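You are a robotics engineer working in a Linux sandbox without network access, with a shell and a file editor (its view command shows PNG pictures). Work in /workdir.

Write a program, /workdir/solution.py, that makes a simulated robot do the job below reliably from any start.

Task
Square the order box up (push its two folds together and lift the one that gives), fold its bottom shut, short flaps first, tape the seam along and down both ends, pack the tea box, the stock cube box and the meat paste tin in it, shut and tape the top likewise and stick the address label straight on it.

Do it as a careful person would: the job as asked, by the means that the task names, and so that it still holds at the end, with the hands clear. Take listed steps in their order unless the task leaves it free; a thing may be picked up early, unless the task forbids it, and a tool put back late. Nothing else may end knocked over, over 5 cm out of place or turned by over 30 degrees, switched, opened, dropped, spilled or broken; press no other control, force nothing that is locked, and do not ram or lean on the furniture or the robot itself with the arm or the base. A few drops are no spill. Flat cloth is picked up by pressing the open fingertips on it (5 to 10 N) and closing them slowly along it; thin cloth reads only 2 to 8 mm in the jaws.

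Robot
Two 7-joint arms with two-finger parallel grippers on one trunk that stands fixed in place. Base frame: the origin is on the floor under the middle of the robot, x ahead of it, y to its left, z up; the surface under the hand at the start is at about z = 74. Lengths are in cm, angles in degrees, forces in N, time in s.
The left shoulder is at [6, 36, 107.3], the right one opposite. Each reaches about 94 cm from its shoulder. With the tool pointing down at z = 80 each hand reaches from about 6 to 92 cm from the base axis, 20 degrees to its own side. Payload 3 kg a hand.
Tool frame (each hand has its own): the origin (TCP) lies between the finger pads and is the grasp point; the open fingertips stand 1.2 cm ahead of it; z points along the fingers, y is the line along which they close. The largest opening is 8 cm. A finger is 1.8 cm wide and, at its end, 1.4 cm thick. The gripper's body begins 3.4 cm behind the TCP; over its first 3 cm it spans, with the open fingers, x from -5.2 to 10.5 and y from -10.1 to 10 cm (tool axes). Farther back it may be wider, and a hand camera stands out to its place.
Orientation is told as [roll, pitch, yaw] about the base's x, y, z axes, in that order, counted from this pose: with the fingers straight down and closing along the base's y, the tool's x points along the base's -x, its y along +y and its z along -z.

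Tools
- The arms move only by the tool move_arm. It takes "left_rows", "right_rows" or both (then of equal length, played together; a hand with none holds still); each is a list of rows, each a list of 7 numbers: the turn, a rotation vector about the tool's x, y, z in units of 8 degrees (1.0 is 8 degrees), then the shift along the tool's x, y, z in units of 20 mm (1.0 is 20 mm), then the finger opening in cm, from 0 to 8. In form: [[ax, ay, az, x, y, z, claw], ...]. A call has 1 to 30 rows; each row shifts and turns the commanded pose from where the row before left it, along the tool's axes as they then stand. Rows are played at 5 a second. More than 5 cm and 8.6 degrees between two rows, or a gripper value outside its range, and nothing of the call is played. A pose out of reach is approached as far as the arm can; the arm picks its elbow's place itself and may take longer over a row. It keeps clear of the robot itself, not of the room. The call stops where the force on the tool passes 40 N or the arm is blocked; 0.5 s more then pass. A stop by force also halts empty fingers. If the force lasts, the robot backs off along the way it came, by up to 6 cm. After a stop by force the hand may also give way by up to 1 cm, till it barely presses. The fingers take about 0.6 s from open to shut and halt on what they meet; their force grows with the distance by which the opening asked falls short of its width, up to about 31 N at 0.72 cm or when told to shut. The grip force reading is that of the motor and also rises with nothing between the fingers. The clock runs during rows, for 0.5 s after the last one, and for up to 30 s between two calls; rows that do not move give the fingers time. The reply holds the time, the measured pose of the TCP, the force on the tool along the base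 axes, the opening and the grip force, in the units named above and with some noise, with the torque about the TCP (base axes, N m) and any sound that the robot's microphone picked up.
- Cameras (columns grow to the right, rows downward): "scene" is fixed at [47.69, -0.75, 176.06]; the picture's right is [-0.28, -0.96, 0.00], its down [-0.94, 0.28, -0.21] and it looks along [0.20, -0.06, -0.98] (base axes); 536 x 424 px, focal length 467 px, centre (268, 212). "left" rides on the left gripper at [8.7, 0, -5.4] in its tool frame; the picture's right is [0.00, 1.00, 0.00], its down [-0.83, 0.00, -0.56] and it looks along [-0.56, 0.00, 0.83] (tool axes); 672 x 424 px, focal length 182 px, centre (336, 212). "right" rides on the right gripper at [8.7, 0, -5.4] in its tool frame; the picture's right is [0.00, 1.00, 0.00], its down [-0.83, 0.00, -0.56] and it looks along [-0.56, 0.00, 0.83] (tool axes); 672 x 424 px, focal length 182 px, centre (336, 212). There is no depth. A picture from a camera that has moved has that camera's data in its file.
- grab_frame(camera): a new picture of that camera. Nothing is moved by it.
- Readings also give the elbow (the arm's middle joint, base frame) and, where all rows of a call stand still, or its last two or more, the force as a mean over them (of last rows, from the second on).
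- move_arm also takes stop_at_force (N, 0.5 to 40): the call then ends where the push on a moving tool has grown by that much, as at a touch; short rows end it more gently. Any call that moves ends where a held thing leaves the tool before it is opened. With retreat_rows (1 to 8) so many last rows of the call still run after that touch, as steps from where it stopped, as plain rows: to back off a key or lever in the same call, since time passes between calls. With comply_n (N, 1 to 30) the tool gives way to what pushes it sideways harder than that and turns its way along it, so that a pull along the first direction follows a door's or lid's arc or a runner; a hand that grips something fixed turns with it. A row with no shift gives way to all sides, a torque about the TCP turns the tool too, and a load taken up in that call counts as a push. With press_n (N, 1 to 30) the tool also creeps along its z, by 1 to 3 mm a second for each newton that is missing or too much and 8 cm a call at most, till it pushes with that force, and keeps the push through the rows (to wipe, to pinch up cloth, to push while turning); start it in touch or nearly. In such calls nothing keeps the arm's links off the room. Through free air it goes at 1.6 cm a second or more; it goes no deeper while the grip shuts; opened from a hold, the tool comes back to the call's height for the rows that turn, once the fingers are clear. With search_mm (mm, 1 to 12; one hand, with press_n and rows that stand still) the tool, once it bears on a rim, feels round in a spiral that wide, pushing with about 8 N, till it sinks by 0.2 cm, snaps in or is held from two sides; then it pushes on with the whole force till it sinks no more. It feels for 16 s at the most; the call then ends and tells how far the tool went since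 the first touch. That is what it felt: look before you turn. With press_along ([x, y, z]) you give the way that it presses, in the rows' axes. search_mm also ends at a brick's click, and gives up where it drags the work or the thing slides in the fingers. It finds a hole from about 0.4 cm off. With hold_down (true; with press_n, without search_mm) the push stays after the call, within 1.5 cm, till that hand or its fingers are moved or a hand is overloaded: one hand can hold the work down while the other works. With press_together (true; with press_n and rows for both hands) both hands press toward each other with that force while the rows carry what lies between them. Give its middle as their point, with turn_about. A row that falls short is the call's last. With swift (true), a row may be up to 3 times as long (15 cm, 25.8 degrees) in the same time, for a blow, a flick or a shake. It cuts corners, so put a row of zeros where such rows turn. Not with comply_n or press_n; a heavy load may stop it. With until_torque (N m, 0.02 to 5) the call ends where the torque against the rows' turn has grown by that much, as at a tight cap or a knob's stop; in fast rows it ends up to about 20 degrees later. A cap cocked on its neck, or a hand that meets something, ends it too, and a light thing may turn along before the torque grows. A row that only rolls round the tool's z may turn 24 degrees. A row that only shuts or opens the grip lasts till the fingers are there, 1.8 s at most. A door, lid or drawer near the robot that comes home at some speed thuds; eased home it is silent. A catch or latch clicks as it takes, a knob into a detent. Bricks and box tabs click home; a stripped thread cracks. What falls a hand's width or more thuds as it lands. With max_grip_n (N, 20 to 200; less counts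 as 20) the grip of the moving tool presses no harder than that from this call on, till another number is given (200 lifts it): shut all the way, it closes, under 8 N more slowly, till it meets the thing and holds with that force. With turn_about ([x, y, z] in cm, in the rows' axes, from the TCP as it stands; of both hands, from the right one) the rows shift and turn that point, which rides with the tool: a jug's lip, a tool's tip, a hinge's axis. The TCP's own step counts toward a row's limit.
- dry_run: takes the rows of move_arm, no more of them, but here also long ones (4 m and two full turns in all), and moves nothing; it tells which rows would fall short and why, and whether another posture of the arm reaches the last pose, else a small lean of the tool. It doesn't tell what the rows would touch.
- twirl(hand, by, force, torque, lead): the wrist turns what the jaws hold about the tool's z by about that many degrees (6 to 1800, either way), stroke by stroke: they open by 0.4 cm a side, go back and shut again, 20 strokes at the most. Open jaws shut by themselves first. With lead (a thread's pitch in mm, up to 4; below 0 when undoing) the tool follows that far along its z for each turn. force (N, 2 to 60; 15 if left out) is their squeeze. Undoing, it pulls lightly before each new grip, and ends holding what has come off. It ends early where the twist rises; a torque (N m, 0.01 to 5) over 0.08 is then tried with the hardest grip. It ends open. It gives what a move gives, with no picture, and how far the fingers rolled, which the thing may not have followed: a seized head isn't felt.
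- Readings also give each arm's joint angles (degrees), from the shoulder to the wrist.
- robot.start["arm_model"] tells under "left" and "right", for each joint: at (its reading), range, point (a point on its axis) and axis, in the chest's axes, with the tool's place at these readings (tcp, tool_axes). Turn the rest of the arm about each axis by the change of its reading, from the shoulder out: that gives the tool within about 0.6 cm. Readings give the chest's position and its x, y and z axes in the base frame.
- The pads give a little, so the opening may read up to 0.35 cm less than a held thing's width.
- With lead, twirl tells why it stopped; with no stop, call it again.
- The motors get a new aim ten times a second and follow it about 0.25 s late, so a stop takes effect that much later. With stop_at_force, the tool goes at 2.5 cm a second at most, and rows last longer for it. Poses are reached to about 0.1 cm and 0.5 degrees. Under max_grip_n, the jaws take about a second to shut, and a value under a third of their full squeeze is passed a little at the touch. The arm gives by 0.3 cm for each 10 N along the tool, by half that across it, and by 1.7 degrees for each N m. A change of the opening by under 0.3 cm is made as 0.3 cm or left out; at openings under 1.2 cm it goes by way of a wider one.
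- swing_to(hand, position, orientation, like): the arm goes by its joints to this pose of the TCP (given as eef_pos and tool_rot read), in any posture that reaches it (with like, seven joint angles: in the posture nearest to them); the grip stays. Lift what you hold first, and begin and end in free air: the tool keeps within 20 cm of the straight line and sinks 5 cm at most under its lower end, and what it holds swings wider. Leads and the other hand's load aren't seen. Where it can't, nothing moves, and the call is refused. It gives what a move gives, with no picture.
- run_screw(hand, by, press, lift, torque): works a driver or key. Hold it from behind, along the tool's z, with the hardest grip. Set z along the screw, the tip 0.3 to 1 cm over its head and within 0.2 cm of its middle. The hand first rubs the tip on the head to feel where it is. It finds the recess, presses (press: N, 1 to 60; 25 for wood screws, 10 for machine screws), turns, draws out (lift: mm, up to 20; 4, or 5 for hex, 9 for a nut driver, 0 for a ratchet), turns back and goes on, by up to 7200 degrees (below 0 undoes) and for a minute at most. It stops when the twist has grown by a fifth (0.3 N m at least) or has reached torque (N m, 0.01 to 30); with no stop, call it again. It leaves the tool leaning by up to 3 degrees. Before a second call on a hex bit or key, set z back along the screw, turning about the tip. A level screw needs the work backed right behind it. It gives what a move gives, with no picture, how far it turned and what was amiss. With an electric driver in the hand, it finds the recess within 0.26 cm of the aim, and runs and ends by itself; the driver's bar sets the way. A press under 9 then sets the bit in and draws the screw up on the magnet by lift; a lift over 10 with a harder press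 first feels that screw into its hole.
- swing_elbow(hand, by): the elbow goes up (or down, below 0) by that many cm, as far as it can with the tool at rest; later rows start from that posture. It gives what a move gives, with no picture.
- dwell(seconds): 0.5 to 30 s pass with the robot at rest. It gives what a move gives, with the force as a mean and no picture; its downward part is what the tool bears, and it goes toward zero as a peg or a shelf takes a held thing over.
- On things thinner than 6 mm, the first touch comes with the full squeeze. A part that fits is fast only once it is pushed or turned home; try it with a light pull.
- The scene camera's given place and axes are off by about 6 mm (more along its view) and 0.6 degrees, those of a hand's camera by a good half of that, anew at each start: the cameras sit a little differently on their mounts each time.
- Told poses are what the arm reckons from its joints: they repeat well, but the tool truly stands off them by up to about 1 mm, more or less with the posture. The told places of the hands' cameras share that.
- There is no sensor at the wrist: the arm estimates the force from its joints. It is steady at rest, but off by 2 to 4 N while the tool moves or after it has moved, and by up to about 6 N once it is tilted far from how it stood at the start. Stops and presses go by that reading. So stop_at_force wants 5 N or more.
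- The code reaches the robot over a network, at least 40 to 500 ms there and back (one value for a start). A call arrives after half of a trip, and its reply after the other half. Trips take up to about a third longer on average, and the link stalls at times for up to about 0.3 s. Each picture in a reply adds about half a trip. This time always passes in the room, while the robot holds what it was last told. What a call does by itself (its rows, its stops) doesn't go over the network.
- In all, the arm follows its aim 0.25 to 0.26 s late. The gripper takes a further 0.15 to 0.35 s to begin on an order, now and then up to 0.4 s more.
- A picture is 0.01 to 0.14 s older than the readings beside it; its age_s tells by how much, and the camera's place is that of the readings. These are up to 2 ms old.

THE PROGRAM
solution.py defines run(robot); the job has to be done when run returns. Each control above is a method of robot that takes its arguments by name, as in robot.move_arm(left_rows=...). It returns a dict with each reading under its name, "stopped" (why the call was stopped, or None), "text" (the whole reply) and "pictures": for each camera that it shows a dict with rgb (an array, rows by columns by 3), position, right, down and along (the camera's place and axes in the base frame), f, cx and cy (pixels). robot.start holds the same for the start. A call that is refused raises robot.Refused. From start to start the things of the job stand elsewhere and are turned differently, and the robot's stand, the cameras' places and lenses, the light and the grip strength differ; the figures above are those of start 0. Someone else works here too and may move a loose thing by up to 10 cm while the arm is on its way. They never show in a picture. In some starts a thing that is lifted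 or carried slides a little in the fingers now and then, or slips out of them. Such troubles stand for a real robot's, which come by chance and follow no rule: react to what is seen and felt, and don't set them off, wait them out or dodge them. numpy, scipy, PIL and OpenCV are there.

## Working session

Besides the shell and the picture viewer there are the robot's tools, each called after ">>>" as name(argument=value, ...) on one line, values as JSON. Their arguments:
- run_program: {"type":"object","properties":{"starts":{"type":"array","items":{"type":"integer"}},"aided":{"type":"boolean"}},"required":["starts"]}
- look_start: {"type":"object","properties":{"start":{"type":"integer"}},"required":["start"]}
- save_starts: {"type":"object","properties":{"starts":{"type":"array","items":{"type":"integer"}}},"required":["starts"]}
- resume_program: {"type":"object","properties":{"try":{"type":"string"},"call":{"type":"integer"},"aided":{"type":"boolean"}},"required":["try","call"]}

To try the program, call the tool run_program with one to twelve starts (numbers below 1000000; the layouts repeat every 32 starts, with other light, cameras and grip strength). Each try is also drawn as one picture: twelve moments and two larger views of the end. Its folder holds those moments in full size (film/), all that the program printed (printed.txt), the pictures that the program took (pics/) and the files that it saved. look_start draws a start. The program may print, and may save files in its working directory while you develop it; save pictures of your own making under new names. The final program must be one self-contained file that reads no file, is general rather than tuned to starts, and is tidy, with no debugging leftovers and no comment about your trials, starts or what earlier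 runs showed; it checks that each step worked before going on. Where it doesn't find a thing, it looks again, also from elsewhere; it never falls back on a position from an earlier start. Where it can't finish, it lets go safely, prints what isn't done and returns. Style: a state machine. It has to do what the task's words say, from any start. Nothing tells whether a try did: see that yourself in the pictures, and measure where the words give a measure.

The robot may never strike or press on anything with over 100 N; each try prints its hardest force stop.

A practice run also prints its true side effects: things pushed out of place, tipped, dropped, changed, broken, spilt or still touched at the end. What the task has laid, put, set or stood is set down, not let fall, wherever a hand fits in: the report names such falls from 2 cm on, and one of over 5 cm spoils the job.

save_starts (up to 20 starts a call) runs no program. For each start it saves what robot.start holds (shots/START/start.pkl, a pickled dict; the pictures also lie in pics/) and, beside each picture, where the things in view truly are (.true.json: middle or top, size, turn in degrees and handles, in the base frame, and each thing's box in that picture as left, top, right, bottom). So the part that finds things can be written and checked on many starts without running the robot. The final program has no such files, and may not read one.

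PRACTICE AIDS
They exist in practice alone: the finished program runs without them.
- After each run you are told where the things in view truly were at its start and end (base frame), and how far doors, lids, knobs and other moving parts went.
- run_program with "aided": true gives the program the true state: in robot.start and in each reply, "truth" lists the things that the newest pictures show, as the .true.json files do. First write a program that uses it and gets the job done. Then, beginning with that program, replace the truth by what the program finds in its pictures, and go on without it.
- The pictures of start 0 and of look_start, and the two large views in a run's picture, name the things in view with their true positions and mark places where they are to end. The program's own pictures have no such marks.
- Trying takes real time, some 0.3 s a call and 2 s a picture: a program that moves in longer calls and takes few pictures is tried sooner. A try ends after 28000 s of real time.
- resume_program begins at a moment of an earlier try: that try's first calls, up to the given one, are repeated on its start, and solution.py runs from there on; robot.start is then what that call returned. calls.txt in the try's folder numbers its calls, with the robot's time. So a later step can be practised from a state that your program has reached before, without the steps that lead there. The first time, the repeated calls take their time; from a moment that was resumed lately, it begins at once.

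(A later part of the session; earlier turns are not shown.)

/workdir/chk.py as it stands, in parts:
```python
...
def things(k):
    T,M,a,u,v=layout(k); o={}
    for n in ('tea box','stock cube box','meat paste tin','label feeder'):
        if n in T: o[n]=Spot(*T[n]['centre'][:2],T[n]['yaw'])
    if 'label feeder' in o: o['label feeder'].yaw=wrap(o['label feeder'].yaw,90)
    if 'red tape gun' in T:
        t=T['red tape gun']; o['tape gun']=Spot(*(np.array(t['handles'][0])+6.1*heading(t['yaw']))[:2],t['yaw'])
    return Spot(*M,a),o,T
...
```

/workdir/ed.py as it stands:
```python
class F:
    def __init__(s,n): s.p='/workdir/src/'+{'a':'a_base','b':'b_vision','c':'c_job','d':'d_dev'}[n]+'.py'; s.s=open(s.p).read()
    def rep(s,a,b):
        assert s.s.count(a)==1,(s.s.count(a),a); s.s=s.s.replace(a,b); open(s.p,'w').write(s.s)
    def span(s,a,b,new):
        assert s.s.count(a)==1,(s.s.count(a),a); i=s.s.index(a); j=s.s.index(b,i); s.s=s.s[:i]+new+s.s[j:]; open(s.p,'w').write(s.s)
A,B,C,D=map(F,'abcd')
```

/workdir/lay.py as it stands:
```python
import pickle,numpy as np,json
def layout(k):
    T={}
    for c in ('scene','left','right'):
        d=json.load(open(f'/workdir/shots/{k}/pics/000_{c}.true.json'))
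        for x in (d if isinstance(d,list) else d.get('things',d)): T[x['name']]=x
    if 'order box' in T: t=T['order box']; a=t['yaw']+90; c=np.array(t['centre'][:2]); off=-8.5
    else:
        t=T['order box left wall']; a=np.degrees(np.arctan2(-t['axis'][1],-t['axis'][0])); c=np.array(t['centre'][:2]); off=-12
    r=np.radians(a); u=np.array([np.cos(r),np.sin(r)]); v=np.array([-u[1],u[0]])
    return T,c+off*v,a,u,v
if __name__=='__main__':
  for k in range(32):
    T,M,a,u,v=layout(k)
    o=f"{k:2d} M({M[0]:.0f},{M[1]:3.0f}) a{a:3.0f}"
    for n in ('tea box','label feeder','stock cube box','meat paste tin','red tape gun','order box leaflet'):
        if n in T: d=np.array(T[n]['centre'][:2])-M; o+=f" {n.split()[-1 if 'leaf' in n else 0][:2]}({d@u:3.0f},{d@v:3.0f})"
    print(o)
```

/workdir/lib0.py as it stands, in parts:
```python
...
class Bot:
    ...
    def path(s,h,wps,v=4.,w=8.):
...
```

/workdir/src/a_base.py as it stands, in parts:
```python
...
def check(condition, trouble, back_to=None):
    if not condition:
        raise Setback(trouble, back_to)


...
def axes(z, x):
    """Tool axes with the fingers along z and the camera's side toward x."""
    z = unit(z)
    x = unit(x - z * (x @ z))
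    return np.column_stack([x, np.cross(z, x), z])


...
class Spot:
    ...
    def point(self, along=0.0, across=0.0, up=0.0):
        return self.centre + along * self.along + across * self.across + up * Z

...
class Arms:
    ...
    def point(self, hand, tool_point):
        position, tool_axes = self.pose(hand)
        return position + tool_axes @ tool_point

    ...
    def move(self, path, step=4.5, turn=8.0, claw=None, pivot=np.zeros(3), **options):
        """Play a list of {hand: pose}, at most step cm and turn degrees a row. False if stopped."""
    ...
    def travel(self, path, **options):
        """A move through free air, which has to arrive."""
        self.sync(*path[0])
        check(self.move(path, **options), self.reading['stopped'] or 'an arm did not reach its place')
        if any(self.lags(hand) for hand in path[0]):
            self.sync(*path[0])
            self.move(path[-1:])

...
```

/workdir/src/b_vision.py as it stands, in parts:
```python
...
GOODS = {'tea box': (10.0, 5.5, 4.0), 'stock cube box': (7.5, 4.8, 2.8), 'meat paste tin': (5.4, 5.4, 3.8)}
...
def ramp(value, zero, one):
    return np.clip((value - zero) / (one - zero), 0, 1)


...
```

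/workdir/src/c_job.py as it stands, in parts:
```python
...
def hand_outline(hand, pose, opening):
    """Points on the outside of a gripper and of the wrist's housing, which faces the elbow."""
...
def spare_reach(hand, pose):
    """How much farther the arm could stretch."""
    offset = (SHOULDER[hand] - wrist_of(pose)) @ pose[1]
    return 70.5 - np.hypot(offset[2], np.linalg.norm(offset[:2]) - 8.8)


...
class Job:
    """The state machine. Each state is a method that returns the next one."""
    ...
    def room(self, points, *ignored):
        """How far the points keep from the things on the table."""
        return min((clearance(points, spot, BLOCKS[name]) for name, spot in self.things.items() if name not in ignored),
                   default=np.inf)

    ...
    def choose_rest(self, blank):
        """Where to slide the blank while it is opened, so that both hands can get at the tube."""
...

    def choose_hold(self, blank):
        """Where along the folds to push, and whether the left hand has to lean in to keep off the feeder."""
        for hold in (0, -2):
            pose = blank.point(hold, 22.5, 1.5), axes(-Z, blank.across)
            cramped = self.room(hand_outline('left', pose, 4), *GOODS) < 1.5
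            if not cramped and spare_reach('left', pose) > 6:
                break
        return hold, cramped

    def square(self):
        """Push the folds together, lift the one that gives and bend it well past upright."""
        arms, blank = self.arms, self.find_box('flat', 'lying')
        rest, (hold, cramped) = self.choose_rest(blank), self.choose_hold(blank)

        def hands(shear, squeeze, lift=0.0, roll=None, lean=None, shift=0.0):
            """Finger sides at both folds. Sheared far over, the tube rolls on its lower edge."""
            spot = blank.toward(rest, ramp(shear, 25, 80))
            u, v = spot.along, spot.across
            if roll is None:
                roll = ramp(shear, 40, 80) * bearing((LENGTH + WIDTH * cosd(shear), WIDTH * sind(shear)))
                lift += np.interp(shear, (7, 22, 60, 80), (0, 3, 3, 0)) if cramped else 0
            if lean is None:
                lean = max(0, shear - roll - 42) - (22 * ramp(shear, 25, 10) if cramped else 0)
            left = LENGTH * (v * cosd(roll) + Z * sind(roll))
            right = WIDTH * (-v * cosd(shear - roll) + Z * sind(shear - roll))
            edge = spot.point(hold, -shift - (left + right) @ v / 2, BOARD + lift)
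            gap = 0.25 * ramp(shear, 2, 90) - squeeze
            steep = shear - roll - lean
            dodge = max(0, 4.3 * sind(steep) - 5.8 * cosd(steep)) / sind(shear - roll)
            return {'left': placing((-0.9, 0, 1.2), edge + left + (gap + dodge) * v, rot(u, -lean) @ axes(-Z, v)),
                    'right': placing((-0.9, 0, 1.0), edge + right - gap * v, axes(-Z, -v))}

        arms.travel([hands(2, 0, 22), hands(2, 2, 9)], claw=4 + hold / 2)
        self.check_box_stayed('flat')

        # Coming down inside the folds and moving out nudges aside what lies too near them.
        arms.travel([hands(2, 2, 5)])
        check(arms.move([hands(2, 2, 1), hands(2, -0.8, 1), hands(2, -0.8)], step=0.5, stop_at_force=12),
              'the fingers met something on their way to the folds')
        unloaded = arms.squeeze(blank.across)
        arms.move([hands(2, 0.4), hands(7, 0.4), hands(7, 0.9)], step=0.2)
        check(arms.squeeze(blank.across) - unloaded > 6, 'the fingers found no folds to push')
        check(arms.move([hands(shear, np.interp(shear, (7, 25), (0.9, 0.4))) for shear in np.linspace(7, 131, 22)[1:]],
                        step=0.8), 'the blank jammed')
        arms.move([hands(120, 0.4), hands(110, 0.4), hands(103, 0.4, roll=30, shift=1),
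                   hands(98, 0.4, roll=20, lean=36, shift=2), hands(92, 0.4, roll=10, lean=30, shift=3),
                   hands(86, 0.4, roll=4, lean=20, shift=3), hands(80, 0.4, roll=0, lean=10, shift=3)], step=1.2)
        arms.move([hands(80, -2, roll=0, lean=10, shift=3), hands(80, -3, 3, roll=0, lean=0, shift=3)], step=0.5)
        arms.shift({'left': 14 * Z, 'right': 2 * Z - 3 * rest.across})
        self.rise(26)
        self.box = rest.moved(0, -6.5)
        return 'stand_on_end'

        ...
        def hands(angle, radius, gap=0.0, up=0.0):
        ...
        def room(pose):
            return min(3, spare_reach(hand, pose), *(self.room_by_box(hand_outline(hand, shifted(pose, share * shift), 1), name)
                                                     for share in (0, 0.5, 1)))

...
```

View /workdir/runs/075_start57/film.png

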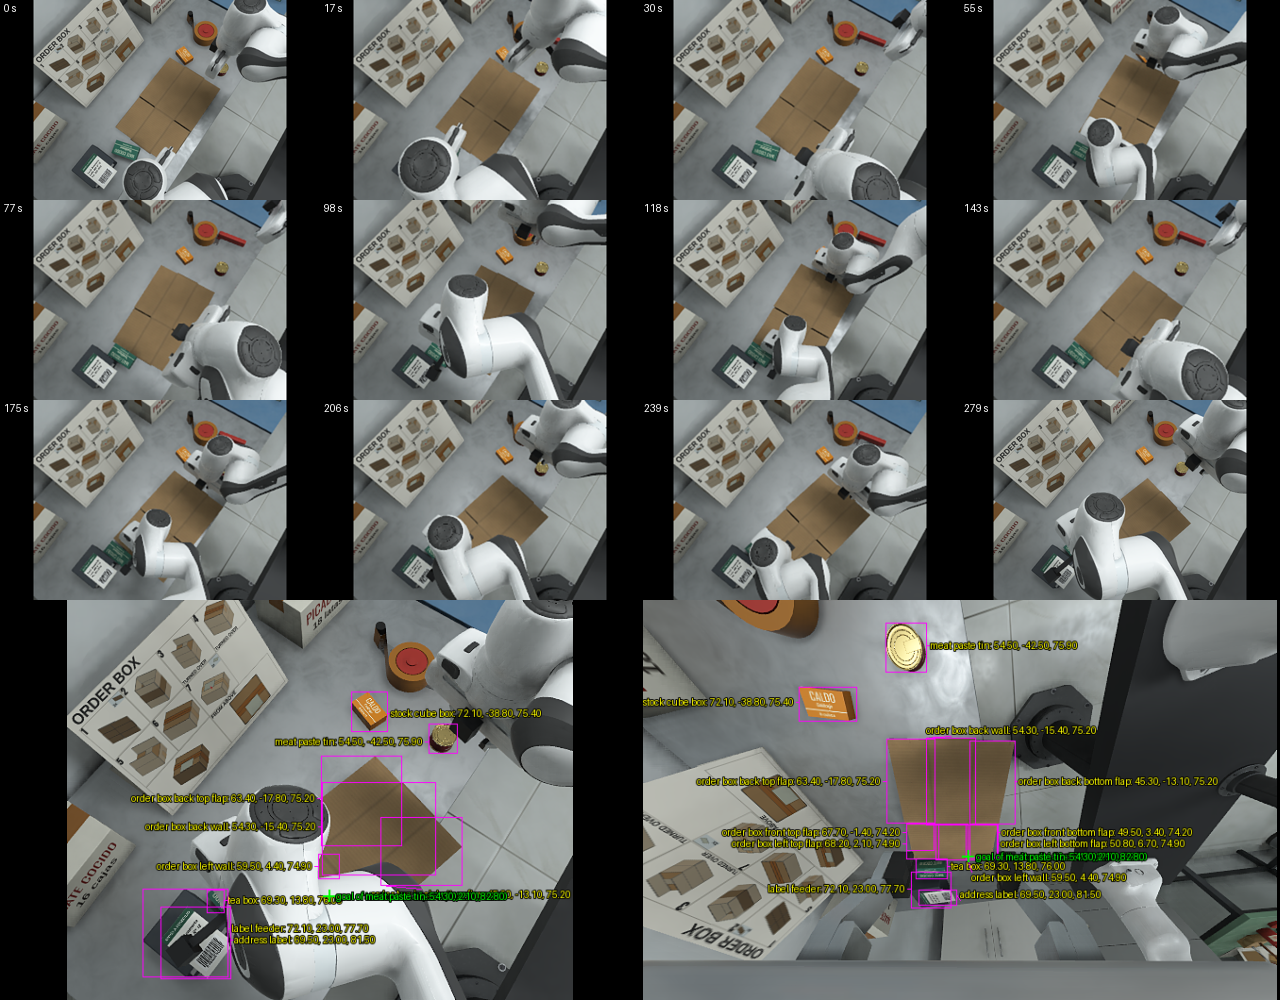

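```bash
cd /workdir; for d in runs/075_start{40,42,44,46,47,48,55,61,63} runs/067_start{0,1,16}; do echo $d; awk '/^== square/{n=0;o=""} /^[0-9]/{n++; if(n>=4&&n<=9)o=o"\n"$0} /^== stand_on_end/{print o; exit}' $d/log.txt | grep -v "10\.[6-9]\]\|11\.[0-2]\]\|,[67]\.[0-9]\] F.*,[67]\.[0-9]\] F" | head -5 | cut -c1-110 | tail -n +2; done; grep -h -A9 "^== square" runs/075_start{40,42,44,46,47,48,61,63}/log.txt | grep "BOX p2[67]" | cut -c1-80
```

```text
runs/075_start40
44 t49 l[71.7,2.7,1.8] F[0,-1,1] w3.00 r[71.4,-41.2,2.0] F[-1,-1,2] w3.00  
45 t53 l[71.9,1.8,1.9] F[-2,18,6] w3.00 r[71.4,-40.4,3.4] F[1,-19,1] w3.00  
46 t60 l[71.7,-2.0,13.6] F[-2,2,0] w3.00 r[71.4,-35.9,14.4] F[0,-5,4] w3.00  
47 t64 l[71.7,-8.5,17.7] F[1,3,1] w3.00 r[71.5,-28.7,18.4] F[0,-4,3] w3.00  
runs/075_start42
44 t44 l[61.6,13.0,2.0] F[1,0,3] w2.98 r[61.5,-30.8,2.0] F[1,1,-1] w3.02  
45 t48 l[61.7,12.2,1.9] F[-2,21,8] w2.99 r[61.4,-29.9,3.4] F[-1,-18,0] w3.02  
46 t55 l[63.7,8.6,12.8] F[-1,2,-1] w2.98 r[59.3,-25.3,14.9] F[1,0,0] w3.02  
47 t59 l[63.0,1.9,17.7] F[1,2,-1] w2.98 r[60.2,-18.2,18.4] F[0,0,-1] w3.02  
runs/075_start44
44 t41 l[54.7,1.7,1.6] F[1,0,-1] w4.00 r[58.2,-42.7,2.0] F[0,1,0] w4.00  
45 t45 l[54.9,0.7,1.6] F[-2,20,5] w4.00 r[58.2,-41.7,3.6] F[3,-18,-1] w4.00  
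46 t51 l[55.1,-3.2,12.0] F[0,6,-1] w4.00 r[57.9,-37.7,14.3] F[2,-8,3] w4.00  
47 t56 l[55.7,-10.0,17.7] F[0,5,1] w4.00 r[57.3,-30.3,18.4] F[-1,-4,1] w4.00  
runs/075_start46
44 t39 l[64.5,26.4,1.8] F[0,1,0] w3.04 r[63.2,-17.3,2.0] F[-1,0,0] w2.96  
45 t43 l[64.6,25.7,1.8] F[-2,20,5] w3.04 r[63.4,-16.5,3.2] F[-2,-19,-1] w2.96  
46 t49 l[64.4,21.8,13.6] F[2,2,0] w3.04 r[63.4,-12.0,14.5] F[0,-2,1] w2.96  
47 t53 l[64.2,15.4,17.7] F[-1,4,2] w3.04 r[63.6,-4.9,18.4] F[-1,-2,2] w2.96  
runs/075_start47
45 t58 l[71.6,17.7,1.9] F[-1,0,1] w2.94 r[71.7,-26.1,2.0] F[-1,1,2] w2.94  
46 t62 l[71.7,16.8,1.8] F[-3,19,5] w2.96 r[71.7,-25.3,3.4] F[1,-17,0] w2.94  
47 t69 l[71.5,15.2,12.0] F[-1,1,0] w2.96 r[71.6,-19.6,15.4] F[0,0,0] w2.96  
48 t74 l[71.6,8.4,17.6] F[0,3,2] w2.96 r[71.6,-11.8,18.4] F[0,-2,2] w2.96  
runs/075_start48
44 t42 l[67.2,0.0,1.6] F[-1,0,0] w4.00 r[78.5,-42.9,2.0] F[0,-1,2] w4.00  
45 t46 l[67.8,-0.8,1.5] F[-7,17,4] w4.00 r[78.2,-42.2,3.6] F[5,-19,0] w3.98  
46 t52 l[71.1,1.2,9.3] F[-1,4,-1] w4.00 r[72.4,-34.7,14.4] F[0,-7,5] w3.98  
47 t58 l[71.7,-4.9,17.8] F[-2,7,5] w4.00 r[71.0,-25.3,18.4] F[-1,-4,3] w4.00  
runs/075_start55
55 t63 l[62.8,1.8,1.8] F[-2,-1,-1] w2.97 r[68.1,-41.7,1.9] F[-2,1,0] w2.97  
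56 t67 l[63.2,0.9,1.8] F[-4,19,4] w2.97 r[68.0,-41.0,3.5] F[1,-18,0] w2.97  
57 t74 l[64.0,1.2,12.0] F[0,2,-3] w2.97 r[66.1,-33.5,15.3] F[-2,-1,0] w2.97  
58 t78 l[64.4,-5.2,17.7] F[1,3,-1] w2.97 r[65.4,-25.4,18.4] F[-1,-1,2] w2.97  
runs/075_start61
45 t42 l[69.8,11.1,1.8] F[1,0,0] w2.95 r[69.4,-32.8,1.9] F[0,-1,1] w2.98  
46 t46 l[70.1,10.3,1.8] F[0,20,4] w2.95 r[69.5,-31.9,3.4] F[0,-18,0] w2.95  
47 t53 l[70.9,6.7,12.7] F[1,2,0] w2.95 r[68.5,-27.5,14.9] F[-1,-2,2] w2.98  
48 t57 l[70.6,0.1,17.8] F[1,5,4] w2.95 r[68.9,-20.1,18.4] F[0,-1,3] w2.98  
runs/075_start63
44 t39 l[60.0,24.0,1.8] F[0,2,1] w3.01 r[64.1,-19.6,2.0] F[0,0,-1] w3.06  
45 t43 l[60.1,23.2,1.8] F[-4,19,4] w3.01 r[64.0,-18.8,3.4] F[2,-20,-1] w3.06  
46 t50 l[60.4,19.3,13.5] F[1,3,-2] w3.01 r[63.6,-14.3,14.5] F[0,-4,0] w3.04  
47 t54 l[61.0,12.8,17.5] F[0,2,2] w3.01 r[62.9,-7.3,18.4] F[0,-2,0] w3.06  
runs/067_start0
45 t42 l[68.5,11.7,1.6] F[0,1,0] w4.00 r[62.6,-32.4,2.0] F[0,-1,2] w4.00  
46 t46 l[68.5,10.8,1.6] F[3,16,3] w4.00 r[62.8,-31.4,3.4] F[-1,-16,2] w4.00  
47 t53 l[67.6,4.1,16.4] F[0,4,2] w4.00 r[63.7,-24.3,16.4] F[0,-6,2] w4.00  
48 t55 l[67.0,0.1,17.9] F[1,6,5] w4.00 r[64.2,-20.0,18.4] F[-1,-4,2] w4.00  
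runs/067_start1
44 t40 l[74.4,17.5,1.6] F[0,2,2] w4.00 r[71.8,-26.9,2.0] F[-1,1,1] w4.00  
45 t44 l[74.5,16.6,1.6] F[2,17,2] w4.00 r[71.9,-25.9,3.4] F[-1,-15,1] w4.00  
46 t50 l[74.0,9.8,16.5] F[2,7,3] w4.00 r[72.2,-18.7,16.4] F[0,-3,1] w4.00  
47 t52 l[73.8,5.9,18.0] F[0,7,6] w4.03 r[72.5,-14.4,18.4] F[0,-2,5] w4.00  
runs/067_start16
59 t72 l[69.1,3.1,1.5] F[0,0,0] w4.00 r[74.7,-41.0,2.0] F[-1,-2,2] w4.00  
60 t76 l[69.5,2.2,1.5] F[-4,16,1] w4.02 r[74.5,-40.1,3.6] F[3,-16,1] w4.00  
61 t83 l[71.7,-1.1,16.9] F[1,5,4] w4.02 r[71.2,-28.2,17.0] F[0,-3,2] w4.00  
62 t84 l[71.6,-4.4,17.9] F[1,5,5] w4.00 r[71.3,-24.8,18.5] F[1,-4,3] w4.00  
   BOX p26 flat -> None [0.0,0.25] 
   BOX p26 flat -> None [0.0,0.19] 
   BOX p26 flat -> flat[56.6,-20.8,4.7] [0.57,0.61] err[0.1,-0.0,-0.3] lw2 ([55.
   BOX p26 flat -> None [0.12,0.19] 
   BOX p26 flat -> None [0.0,0.1] 
   BOX p26 flat -> None [0.28,0.7] 
   BOX p26 flat -> flat[71.6,-11.0,0.0] [0.91,0.35] err[-0.0,-0.3,0.0] lw2 ([71.
   BOX p26 flat -> None [0.36,0.67] 
```

```bash
cd /workdir; for d in runs/075_start*; do awk -v d=$d '/^==/{s=$2" "$4} /MOVED/{n=split($0,a," "); o=""; for(i=1;i<=n;i++) if(a[i]=="MOVED"){split(a[i-1],b,"["); o=o" "b[1]" "a[i+1]}; print substr(d,10), "seen in", s, o}' $d/log.txt; done; sed -n '/^== stand_on_end/,/^== fold_short/p' runs/075_start61/log.txt | cut -c1-150 | head -14
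```

```text
start40 seen in pack 187  stock 4.1
start42 seen in pack 184  stock 6.0
start42 seen in pack 240  tea 4.4
start44 seen in pack 247  tea 1.6
start46 seen in inspect_tape 149  tape 5.8
start46 seen in pack 227  tea 1.7
start46 seen in inspect_tape 357  tape 6.8
start47 seen in pack 198  stock 6.3
start47 seen in pack 254  tea 11.0
start48 seen in inspect_tape 216  tape 4.2
start57 seen in stand_on_end 53  tea 3.0
start61 seen in stand_on_end 52  meat 2.2 label 2.8
start61 seen in pack 231  tea 9.9
== stand_on_end call 52 t68
53 t71 l[49.1,5.1,38.9] F[0,0,0] w7.99 r[49.1,-39.1,39.0] F[0,-1,3] w7.99  
   things tea[0.94,0.93]err[0.1,-0.2,1.2] stock[0.0,0.95]err[-0.0,0.0,-0.6] meat[0.0,1.0]err[-0.0,0.0,0.1] MOVED 2.2 tape[0.92,0.92]err[-0.1,-0.1,0.2]
   BOX p28 lying -> lying[71.3,-17.7,-3.8] [0.86,0.91][0.12,0.23][0.22,0.19] err[0.1,0.0,0.2] lw64 ([71.4, -13.9, 74.2], -94.0, 0)
56 t77 l[71.6,-1.0,28.6] F[2,-1,1] w4.51 r[68.9,-37.2,28.4] F[2,0,4] w4.51  
57 t80 l[71.5,-2.1,10.3] F[1,-1,0] w4.51 r[68.9,-36.2,10.1] F[1,1,3] w4.51  
58 t83 l[71.4,-4.0,11.5] F[2,6,0] w4.51 r[69.3,-31.4,11.5] F[0,-6,4] w4.51  
59 t84 l[71.5,-4.0,11.7] F[2,8,-1] w4.51 r[69.3,-31.4,11.7] F[0,-9,3] w4.51  
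60 t85 l[71.5,-4.0,11.7] F[2,8,-1] w4.51 r[69.3,-31.4,11.7] F[-1,-9,3] w4.51  
61 t86 l[71.6,-4.0,11.7] F[2,9,-1] w4.51 r[69.3,-31.4,11.7] F[-1,-9,3] w4.51  
62 t87 l[71.5,-3.9,12.9] F[1,10,-1] w4.51 r[69.3,-31.4,12.9] F[0,-9,2] w4.51  
63 t91 l[65.0,5.2,21.4] F[1,10,0] w4.51 r[64.5,-22.3,21.7] F[1,-10,2] w4.51  
64 t93 l[64.9,5.2,17.3] F[1,11,0] w4.51 r[64.5,-22.2,17.7] F[1,-10,3] w4.51  
65 t96 l[64.8,7.2,14.3] F[2,0,1] w4.51 r[64.4,-24.2,14.6] F[2,-1,2] w4.51  
```

```bash
cd /workdir; cat > /tmp/e1.py <<'E'
import sys; sys.path.insert(0,'/workdir')
from ed import *
C.span("    def choose_hold(self","    def square(self",'''    def choose_hold(self, blank):
        """Where along the folds to push, and how far to the right the left hand has to go to stand up clear of the feeder."""
        for away, hold in product(range(0, 9, 2), (0, -2)):
            pose = blank.point(hold, 22.5 - away, 1.5), axes(-Z, blank.across)
            if self.room(hand_outline('left', pose, 4), *GOODS) > 1 and (hold or spare_reach('left', pose) > 6 + away):
                break
        return hold, away

''')
C.rep("rest, (hold, cramped) = self.choose_rest(blank), self.choose_hold(blank)","rest, (hold, away) = self.choose_rest(blank), self.choose_hold(blank)")
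C.rep('''                lift += np.interp(shear, (7, 22, 60, 80), (0, 3, 3, 0)) if cramped else 0
            if lean is None:
                lean = max(0, shear - roll - 42) - (22 * ramp(shear, 25, 10) if cramped else 0)
''','''                lean = max(0, shear - roll - 42)
                if away:  # the left hand leans in at first, and is later lifted over the feeder
                    lean -= 22 * ramp(shear, 21, 17)
                    shift = away * np.interp(shear, (14, 17, 25, 80), (0, 1, 1, 0))
                    lift += np.interp(shear, (21, 25, 60, 80), (0, 3, 3, 0))
''')
C.rep("lift=0.0, roll=None, lean=None, shift=0.0):","lift=0.0, roll=None, lean=0.0, shift=0.0):")
C.rep("hands(103, 0.4, roll=30, shift=1)","hands(103, 0.4, roll=30, lean=31, shift=1)")
C.rep("hands(80, -3, 3, roll=0, lean=0, shift=3)","hands(80, -3, 3, roll=0, shift=3)")
C.rep('''        check(arms.move([hands(shear, np.interp(shear, (7, 25), (0.9, 0.4))) for shear in np.linspace(7, 131, 22)[1:]],
                        step=0.8), 'the blank jammed')''','''        shears = [10, 14, 17, 21, *np.linspace(25, 131, 19)]
        check(arms.move([hands(shear, np.interp(shear, (7, 25), (0.9, 0.4))) for shear in shears], step=0.8),
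              'the blank jammed')''')
C.rep("arms.travel([hands(2, 0, 22), hands(2, 2, 9)], claw=4 + hold / 2)","arms.travel([hands(2, 0, 22), hands(2, 2, 15)], claw=4 + hold / 2)")
E
python /tmp/e1.py; python - <<'E'
from chk import *
o=''
for k in range(32):
    b,th,T=things(k); j=Job.__new__(Job); j.things=th; o+=f"{k}{j.choose_hold(b)} "
print(o)
E
sed -n '/^== tape/,$p' runs/075_start48/log.txt | grep -v "things\|THING" | sed -n '4,75p' | cut -c1-210
```

```text
0(0, 0) 1(0, 0) 2(0, 0) 3(0, 0) 4(0, 0) 5(-2, 8) 6(0, 0) 7(0, 0) 8(-2, 2) 9(0, 0) 10(0, 2) 11(0, 0) 12(0, 0) 13(0, 2) 14(0, 2) 15(0, 2) 16(0, 0) 17(0, 0) 18(0, 0) 19(-2, 2) 20(0, 0) 21(0, 2) 22(0, 0) 23(-2, 4) 24(0, 0) 25(0, 2) 26(0, 2) 27(0, 0) 28(-2, 4) 29(-2, 8) 30(0, 0) 31(-2, 2) 
   BOX p38 long flaps ajar -> long flaps ajar[63.2,-9.5,-12.6] [0.8,0.86][0.52,0.6][0.65,0.56] err[0.3,0.2,-0.4] bbf43 fbf45 lbf91 lw88 rbf95 ([60.7, -18.1, 87.6], -12.0, 90)
105 t179 r[62.8,-58.6,24.9] F[-2,-3,-1] w8.00  
107 t180 r[66.5,-58.8,14.9] F[0,-2,1] w8.00  
109 t181 r[68.5,-58.9,8.9] F[0,-4,1] w4.99  
110 t184 r[68.4,-58.9,2.9] F[-2,-3,0] w4.99  
111 t186 r[68.4,-58.9,2.9] F[-4,-3,0] w2.21 g21  
112 t189 r[68.4,-58.9,20.9] F[0,-1,-3] w2.21 g20  
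113 t194 r[61.0,-37.7,29.0] F[-3,-3,-3] w2.21 g20  
114 t197 r[79.2,-28.5,34.2] F[-2,-2,-6] w2.21 g21  
115 t199 r[82.4,-13.9,34.2] F[-2,-2,-4] w2.21 g21  
116 t201 l[58.2,-4.3,47.8] F[-2,2,0] w8.00  
   SLIP p42 ('[0.2,0.0,0.2]', np.float64(19.1)) [0.81] true [0.0,0.0,0.1] 18.4
118 t206 l[71.1,25.6,27.2] F[-2,-1,3] w1.03  
119 t208 r[82.5,-13.8,47.9] F[-1,-1,-3] w2.21 g21  
120 t212 r[67.3,9.0,36.0] F[-2,-3,-5] w2.21 g20  
121 t213 l[69.5,18.8,27.3] F[-2,1,2] w1.03  
122 t216 l[68.3,13.0,27.2] F[-2,2,0] w1.03  
123 t220 l[72.3,31.4,36.0] F[-2,0,-1] w1.03  
124 t224 r[82.5,-14.1,47.3] F[-2,0,-4] w2.21 g21  
125 t226 r[82.3,-14.1,34.0] F[-1,-2,-3] w2.21 g21  
126 t228 l[58.1,-4.3,47.8] F[-2,1,0] w1.03  
   SLIP p43 ('[-0.1,0.0,0.0]', np.float64(0.5)) [0.76] true [-0.2,0.0,0.1] -0.1
128 t230 l[55.7,-7.9,30.3] F[-2,0,0] w8.00  
129 t233 l[55.7,-8.0,20.7] F[0,1,11] w7.89  
130 t234 l[55.7,-7.9,20.4] F[-2,2,12] w7.87  
131 t235 l[55.7,-8.0,20.3] F[-2,3,16] w7.87  
132 t236 l[55.6,-8.0,20.3] F[-3,3,19] w7.87  
133 t237 l[55.6,-8.0,20.3] F[-3,3,21] w7.87  
134 t238 r[81.0,-13.6,30.2] F[-2,-2,-4] w2.21 g21  
135 t243 r[78.6,-13.0,35.7] F[2,-1,-5] w2.23 g21  
136 t245 r[80.9,-13.5,30.2] F[-2,-3,-4] w2.21 g21  
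137 t250 r[78.0,-12.9,35.7] F[1,-4,-6] w2.30 g21  
138 t252 r[80.9,-13.5,30.2] F[-1,-2,-5] w2.21 g21  
139 t258 r[77.4,-12.7,35.6] F[2,-2,-4] w2.37 g21  
140 t261 r[78.2,-28.1,36.1] F[-2,-2,-6] w2.21 g21  
141 t268 r[68.0,-57.7,21.2] F[0,-1,-4] w2.21 g21  
142 t269 r[68.3,-58.7,20.8] F[-1,-2,-4] w2.21 g21  
143 t272 r[68.4,-58.8,4.6] F[-1,-2,-2] w2.21 g21  
144 t274 r[68.4,-58.8,3.2] F[-1,-3,0] w2.21 g21 TOUCH 
145 t275 r[68.4,-58.8,3.2] F[-2,-2,2] w4.99  
146 t277 r[68.4,-58.8,24.0] F[0,-2,0] w4.99  
SETBACK the tape did not take on the far end
147 t278 l[55.7,-8.1,20.7] F[-1,2,8] w7.96  
148 t279 r[68.4,-58.7,24.0] F[-1,-1,1] w6.51  
149 t281 l[55.7,-8.0,33.5] F[-3,0,-1] w8.00 r[68.4,-58.9,33.8] F[-1,-1,1] w6.51  
== tape call 149 t281
150 t284 l[49.0,12.5,39.0] F[-1,-1,0] w8.00 r[49.0,-31.5,39.0] F[0,-1,-1] w8.00  
153 t289 l[49.0,12.5,39.0] F[-2,0,0] w8.00 r[48.9,-31.5,39.0] F[1,-2,0] w8.00  
   BOX p46 long flaps ajar -> long flaps ajar[63.1,-9.6,-12.8] [0.76,0.83][0.51,0.57][0.74,0.62] err[0.2,0.1,-0.3] bbf54 fbf53 lbf91 lw88 rbf95 ([60.7, -18.1, 87.6], -12.0, 90)
156 t294 r[63.3,-58.6,24.9] F[-1,-2,2] w8.00  
158 t296 r[67.4,-58.6,14.9] F[-1,0,0] w8.00  
160 t297 r[69.0,-58.8,8.9] F[-1,-3,0] w4.99  
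161 t300 r[69.0,-58.8,2.9] F[-1,-3,0] w4.99  
162 t302 r[69.0,-58.8,2.9] F[-2,-3,0] w2.21 g21  
163 t304 r[69.0,-58.7,20.9] F[0,0,-4] w2.21 g22  
164 t309 r[60.8,-37.8,28.9] F[-2,-2,-5] w2.21 g21  
165 t312 r[79.0,-28.7,34.2] F[-2,-2,-5] w2.21 g21  
166 t314 r[82.4,-13.9,34.0] F[-3,-3,-5] w2.21 g21  
167 t316 l[58.2,-4.3,48.0] F[-2,1,0] w8.00  
   SLIP p50 ('[-0.0,0.0,0.3]', np.float64(19.7)) [0.8] true [-0.1,0.0,0.2] 18.4
169 t321 l[71.2,25.4,26.9] F[-2,0,3] w0.94  
170 t323 r[82.5,-13.9,47.8] F[-2,-1,-3] w2.21 g21  
171 t326 r[67.3,9.0,36.2] F[-2,-2,-5] w2.21 g20  
172 t328 l[69.6,18.5,26.9] F[-2,0,3] w0.94  
173 t331 l[68.3,12.8,26.9] F[-1,3,0] w0.94  
174 t335 l[72.5,31.2,36.0] F[-1,0,-1] w0.94  
175 t339 r[82.3,-14.3,47.6] F[-2,0,-5] w2.21 g21  
176 t341 r[82.4,-14.4,34.2] F[-2,-1,-4] w2.21 g22  
177 t343 l[58.2,-4.3,47.8] F[-2,1,0] w0.94  
   SLIP p51 ('[-0.3,0.0,0.1]', np.float64(0.0)) [0.71] true [-0.4,0.0,0.1] -0.6
179 t345 l[55.6,-7.9,30.3] F[-3,0,-1] w7.96  
180 t348 l[55.6,-8.0,20.6] F[-2,1,10] w7.87  
```

```bash
cd /workdir; ls; wc -l src/*.py
```

```text
c_job_old.py
cal.py
cal2.py
chk.py
chk2.py
col.py
crop.py
data.py
e.py
e_square.py
ed.py
ev.py
ev1.py
ev2.py
ev3.py
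ev4.py
ev5.py
goods.py
inhand.py
k1.py
k2.py
k3.py
k4.py
k5.py
k6.py
k7.py
kin.py
lay.py
lib0.py
lib1.py
mk.py
mont.py
pics
pl.sh
rect.py
runs
shots
solution.py
src
st1.py
start0
tab.py
tab2.py
tgun.py
v
vis.py
wall.py
zoom.py
  252 src/a_base.py
    8 src/b_stub.py
  355 src/b_vision.py
  921 src/c_job.py
  160 src/d_dev.py
 1696 total
```

```bash
cd /workdir; cat src/a_base.py
```

```text
"""Erect, fill, tape and label the order box with two arms.

The job is a state machine (class Job). Each state looks with the hand cameras,
acts, checks the result and names the next state.

A pose is a pair (position, axes): the TCP in the base frame and a matrix whose
columns are the tool's x, y and z. Lengths are in cm, angles in degrees.
"""
from collections import Counter
from dataclasses import dataclass, replace
from functools import partial
from itertools import combinations, islice, product

import cv2
import numpy as np
from numpy.lib.stride_tricks import sliding_window_view
from scipy.ndimage import map_coordinates
from scipy.optimize import least_squares
from scipy.spatial.transform import Rotation

X, Y, Z = np.eye(3)
TABLE = 74.0
SIDE = {'left': 1, 'right': -1}
SHOULDER = {hand: np.array([6.0, 36.0 * side, 107.3]) for hand, side in SIDE.items()}
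TOOL_DOWN = np.diag([-1.0, 1.0, -1.0])
PLAIN_POSTURE = [0, -22, 10, 138, 0, 45, 15]

# The order box.
LENGTH, WIDTH, WALL, FLAP, BOARD = 24.0, 17.0, 10.1, 8.5, 0.35
HALF_LENGTH, HALF_WIDTH = LENGTH / 2 + BOARD, WIDTH / 2 + BOARD
TUBE = WALL + 2 * FLAP

# The tape gun: its roller in the tool frame of the hand that holds it.
ROLLER, ROLLER_RADIUS = np.array([-17.25, -3.3, 0.0]), 1.25
HANDLE_WIDTH, HANDLE_HEIGHT = 2.2, 2.9
PLATE_OVERHANG = 2.4  # when the gun lies on its other side, its plate covers that much more of the handle


class Setback(Exception):
    """A step has not worked. The job goes on from the state back_to, or else tries the same one again."""

    def __init__(self, trouble, back_to=None):
        super().__init__(trouble)
        self.back_to = back_to


def check(condition, trouble, back_to=None):
    if not condition:
        raise Setback(trouble, back_to)


# ---------------------------------------------------------------- geometry

def sind(angle):
    return np.sin(np.radians(angle))


def cosd(angle):
    return np.cos(np.radians(angle))


def unit(vector):
    return np.asarray(vector, float) / np.linalg.norm(vector)


def heading(angle):
    return np.array([cosd(angle), sind(angle), 0.0])


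def bearing(vector):
    return np.degrees(np.arctan2(vector[1], vector[0]))


def wrap(angle, period=360):
    return (angle + period / 2) % period - period / 2


def rot(axis, angle):
    return Rotation.from_rotvec(unit(axis) * np.radians(angle)).as_matrix()


def axes(z, x):
    """Tool axes with the fingers along z and the camera's side toward x."""
    z = unit(z)
    x = unit(x - z * (x @ z))
    return np.column_stack([x, np.cross(z, x), z])


def placing(tool_point, point, tool_axes):
    """The pose that brings a point of the tool to a point of the room."""
    return point - tool_axes @ np.asarray(tool_point, float), tool_axes


def shifted(pose, shift):
    return pose[0] + shift, pose[1]


def turn_between(start, end):
    return Rotation.from_matrix(start.T @ end).as_rotvec()


@dataclass
class Spot:
    """A place on the table with a direction."""
    x: float
    y: float
    yaw: float
    fallen: bool = False  # what is there lies on another side than it should

    @property
    def centre(self):
        return np.array([self.x, self.y, TABLE])

    @property
    def along(self):
        return heading(self.yaw)

    @property
    def across(self):
        return heading(self.yaw + 90)

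    def point(self, along=0.0, across=0.0, up=0.0):
        return self.centre + along * self.along + across * self.across + up * Z

    def moved(self, along=0.0, across=0.0):
        return Spot(*self.point(along, across)[:2], self.yaw)

    def toward(self, other, share):
        return Spot(*np.array([1 - share, share]) @ [(spot.x, spot.y, spot.yaw) for spot in (self, other)])

    def distance(self, other):
        return np.hypot(self.x - other.x, self.y - other.y)


# ------------------------------------------------------------------ motion

class Arms:
    """Turns paths of poses into rows and keeps the latest readings."""

    def __init__(self, robot):
        self.robot = robot
        self.reading = robot.start
        self.claw = {hand: 8.0 for hand in SIDE}
        self.aim = {hand: self.pose(hand) for hand in SIDE}
        self.heard = ''

    def pose(self, hand):
        turn = Rotation.from_euler('xyz', self.reading[hand + '_tool_rot'], degrees=True)
        return np.array(self.reading[hand + '_eef_pos'], float), turn.as_matrix() @ TOOL_DOWN

    def point(self, hand, tool_point):
        position, tool_axes = self.pose(hand)
        return position + tool_axes @ tool_point

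    def force(self, hand):
        return np.array(self.reading[hand + '_wrist_force'], float)

    def squeeze(self, leftward):
        """How hard the two hands push toward each other."""
        return (self.force('left') - self.force('right')) @ leftward / 2

    def width(self, hand):
        return self.reading[hand + '_width']

    def sync(self, *hands):
        for hand in hands:
            self.aim[hand] = self.pose(hand)

    def rows(self, hand, poses):
        rows, (position, tool_axes) = [], self.aim[hand]
        for next_position, next_axes in poses:
            turn = np.degrees(turn_between(tool_axes, next_axes)) / 8
            shift = tool_axes.T @ (next_position - position) / 2
            rows.append([*turn.tolist(), *shift.tolist(), float(self.claw[hand])])
            position, tool_axes = next_position, next_axes
        return rows

    def subdivide(self, path, step, turn, pivot):
        """One pose a row for each hand. The tool's point pivot goes in straight lines."""
        fine = {hand: [] for hand in path[0]}
        last = self.aim
        for poses in path:
            starts = {hand: last[hand][0] + last[hand][1] @ pivot for hand in fine}
            shifts = {hand: poses[hand][0] + poses[hand][1] @ pivot - starts[hand] for hand in fine}
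            turns = {hand: turn_between(last[hand][1], poses[hand][1]) for hand in fine}
            count = int(np.ceil(max(max(np.linalg.norm(shifts[hand]) / step,
                                        np.degrees(np.linalg.norm(turns[hand])) / turn, 0.5)
                                    for hand in fine) - 1e-6))
            for hand, k in product(fine, np.arange(1, count + 1) / count):
                tool_axes = last[hand][1] @ Rotation.from_rotvec(k * turns[hand]).as_matrix()
                fine[hand].append(placing(pivot, starts[hand] + k * shifts[hand], tool_axes))
            last = poses
        return fine

    def move(self, path, step=4.5, turn=8.0, claw=None, pivot=np.zeros(3), **options):
        """Play a list of {hand: pose}, at most step cm and turn degrees a row. False if stopped."""
        fine = self.subdivide(path, step, turn, pivot)
        if claw is not None:
            self.claw.update(dict.fromkeys(fine, claw))
        self.heard = ''
        for first in range(0, len(next(iter(fine.values()))), 30):
            part = {hand: poses[first:first + 30] for hand, poses in fine.items()}
            rows = {hand + '_rows': self.rows(hand, poses) for hand, poses in part.items()}
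            self.reading = self.robot.move_arm(**rows, **options)
            self.heard += ' '.join(line for line in self.reading['text'].splitlines() if line.startswith('heard'))
            self.aim = {**self.aim, **{hand: poses[-1] for hand, poses in part.items()}}
            short = any(np.linalg.norm(self.pose(hand)[0] - self.aim[hand][0]) > 2.0 for hand in part)
            if self.reading['stopped'] or short:
                self.sync(*part)
                return False
        return True

    def go(self, hand, *poses, **options):
        return self.move([{hand: pose} for pose in poses], **options)

    def shift(self, shifts, **options):
        return self.move([{hand: shifted(self.aim[hand], by) for hand, by in shifts.items()}], **options)

    def travel(self, path, **options):
        """A move through free air, which has to arrive."""
        self.sync(*path[0])
        check(self.move(path, **options), self.reading['stopped'] or 'an arm did not reach its place')
        if any(self.lags(hand) for hand in path[0]):
            self.sync(*path[0])
            self.move(path[-1:])

    def lags(self, hand):
        (position, tool_axes), aim = self.pose(hand), self.aim[hand]
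        return np.linalg.norm(position - aim[0]) > 0.25 or np.linalg.norm(turn_between(tool_axes, aim[1])) > 0.015

    def unwind(self, hand):
        """If the arm has wound its shoulder or forearm up, swing it back to the plain posture."""
        if np.abs(self.reading[hand + '_joint angles'][0:5:2]).max() > 75:
            self.reading = self.robot.swing_to(hand=hand, position=self.reading[hand + '_eef_pos'],
                                               orientation=self.reading[hand + '_tool_rot'], like=PLAIN_POSTURE)
            self.sync(hand)

    def raise_elbow(self, hand):
        """Stand the forearm up over the wrist, where it keeps off what is beside the hand."""
        self.reading = self.robot.swing_elbow(hand=hand, by=20)

    def grip(self, hand, opening, **options):
        self.go(hand, self.aim[hand], self.aim[hand], claw=opening, **options)
        return self.width(hand)

    def bear_down(self, hand, force, unloaded):
        """From a touch, press down until the hand bears that force more than unloaded."""
        for _ in range(4):
            missing = force - (self.force(hand) - unloaded)[2]
            if missing < 2:
                return
            self.shift({hand: -min(missing / 35, 0.4) * Z})
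```

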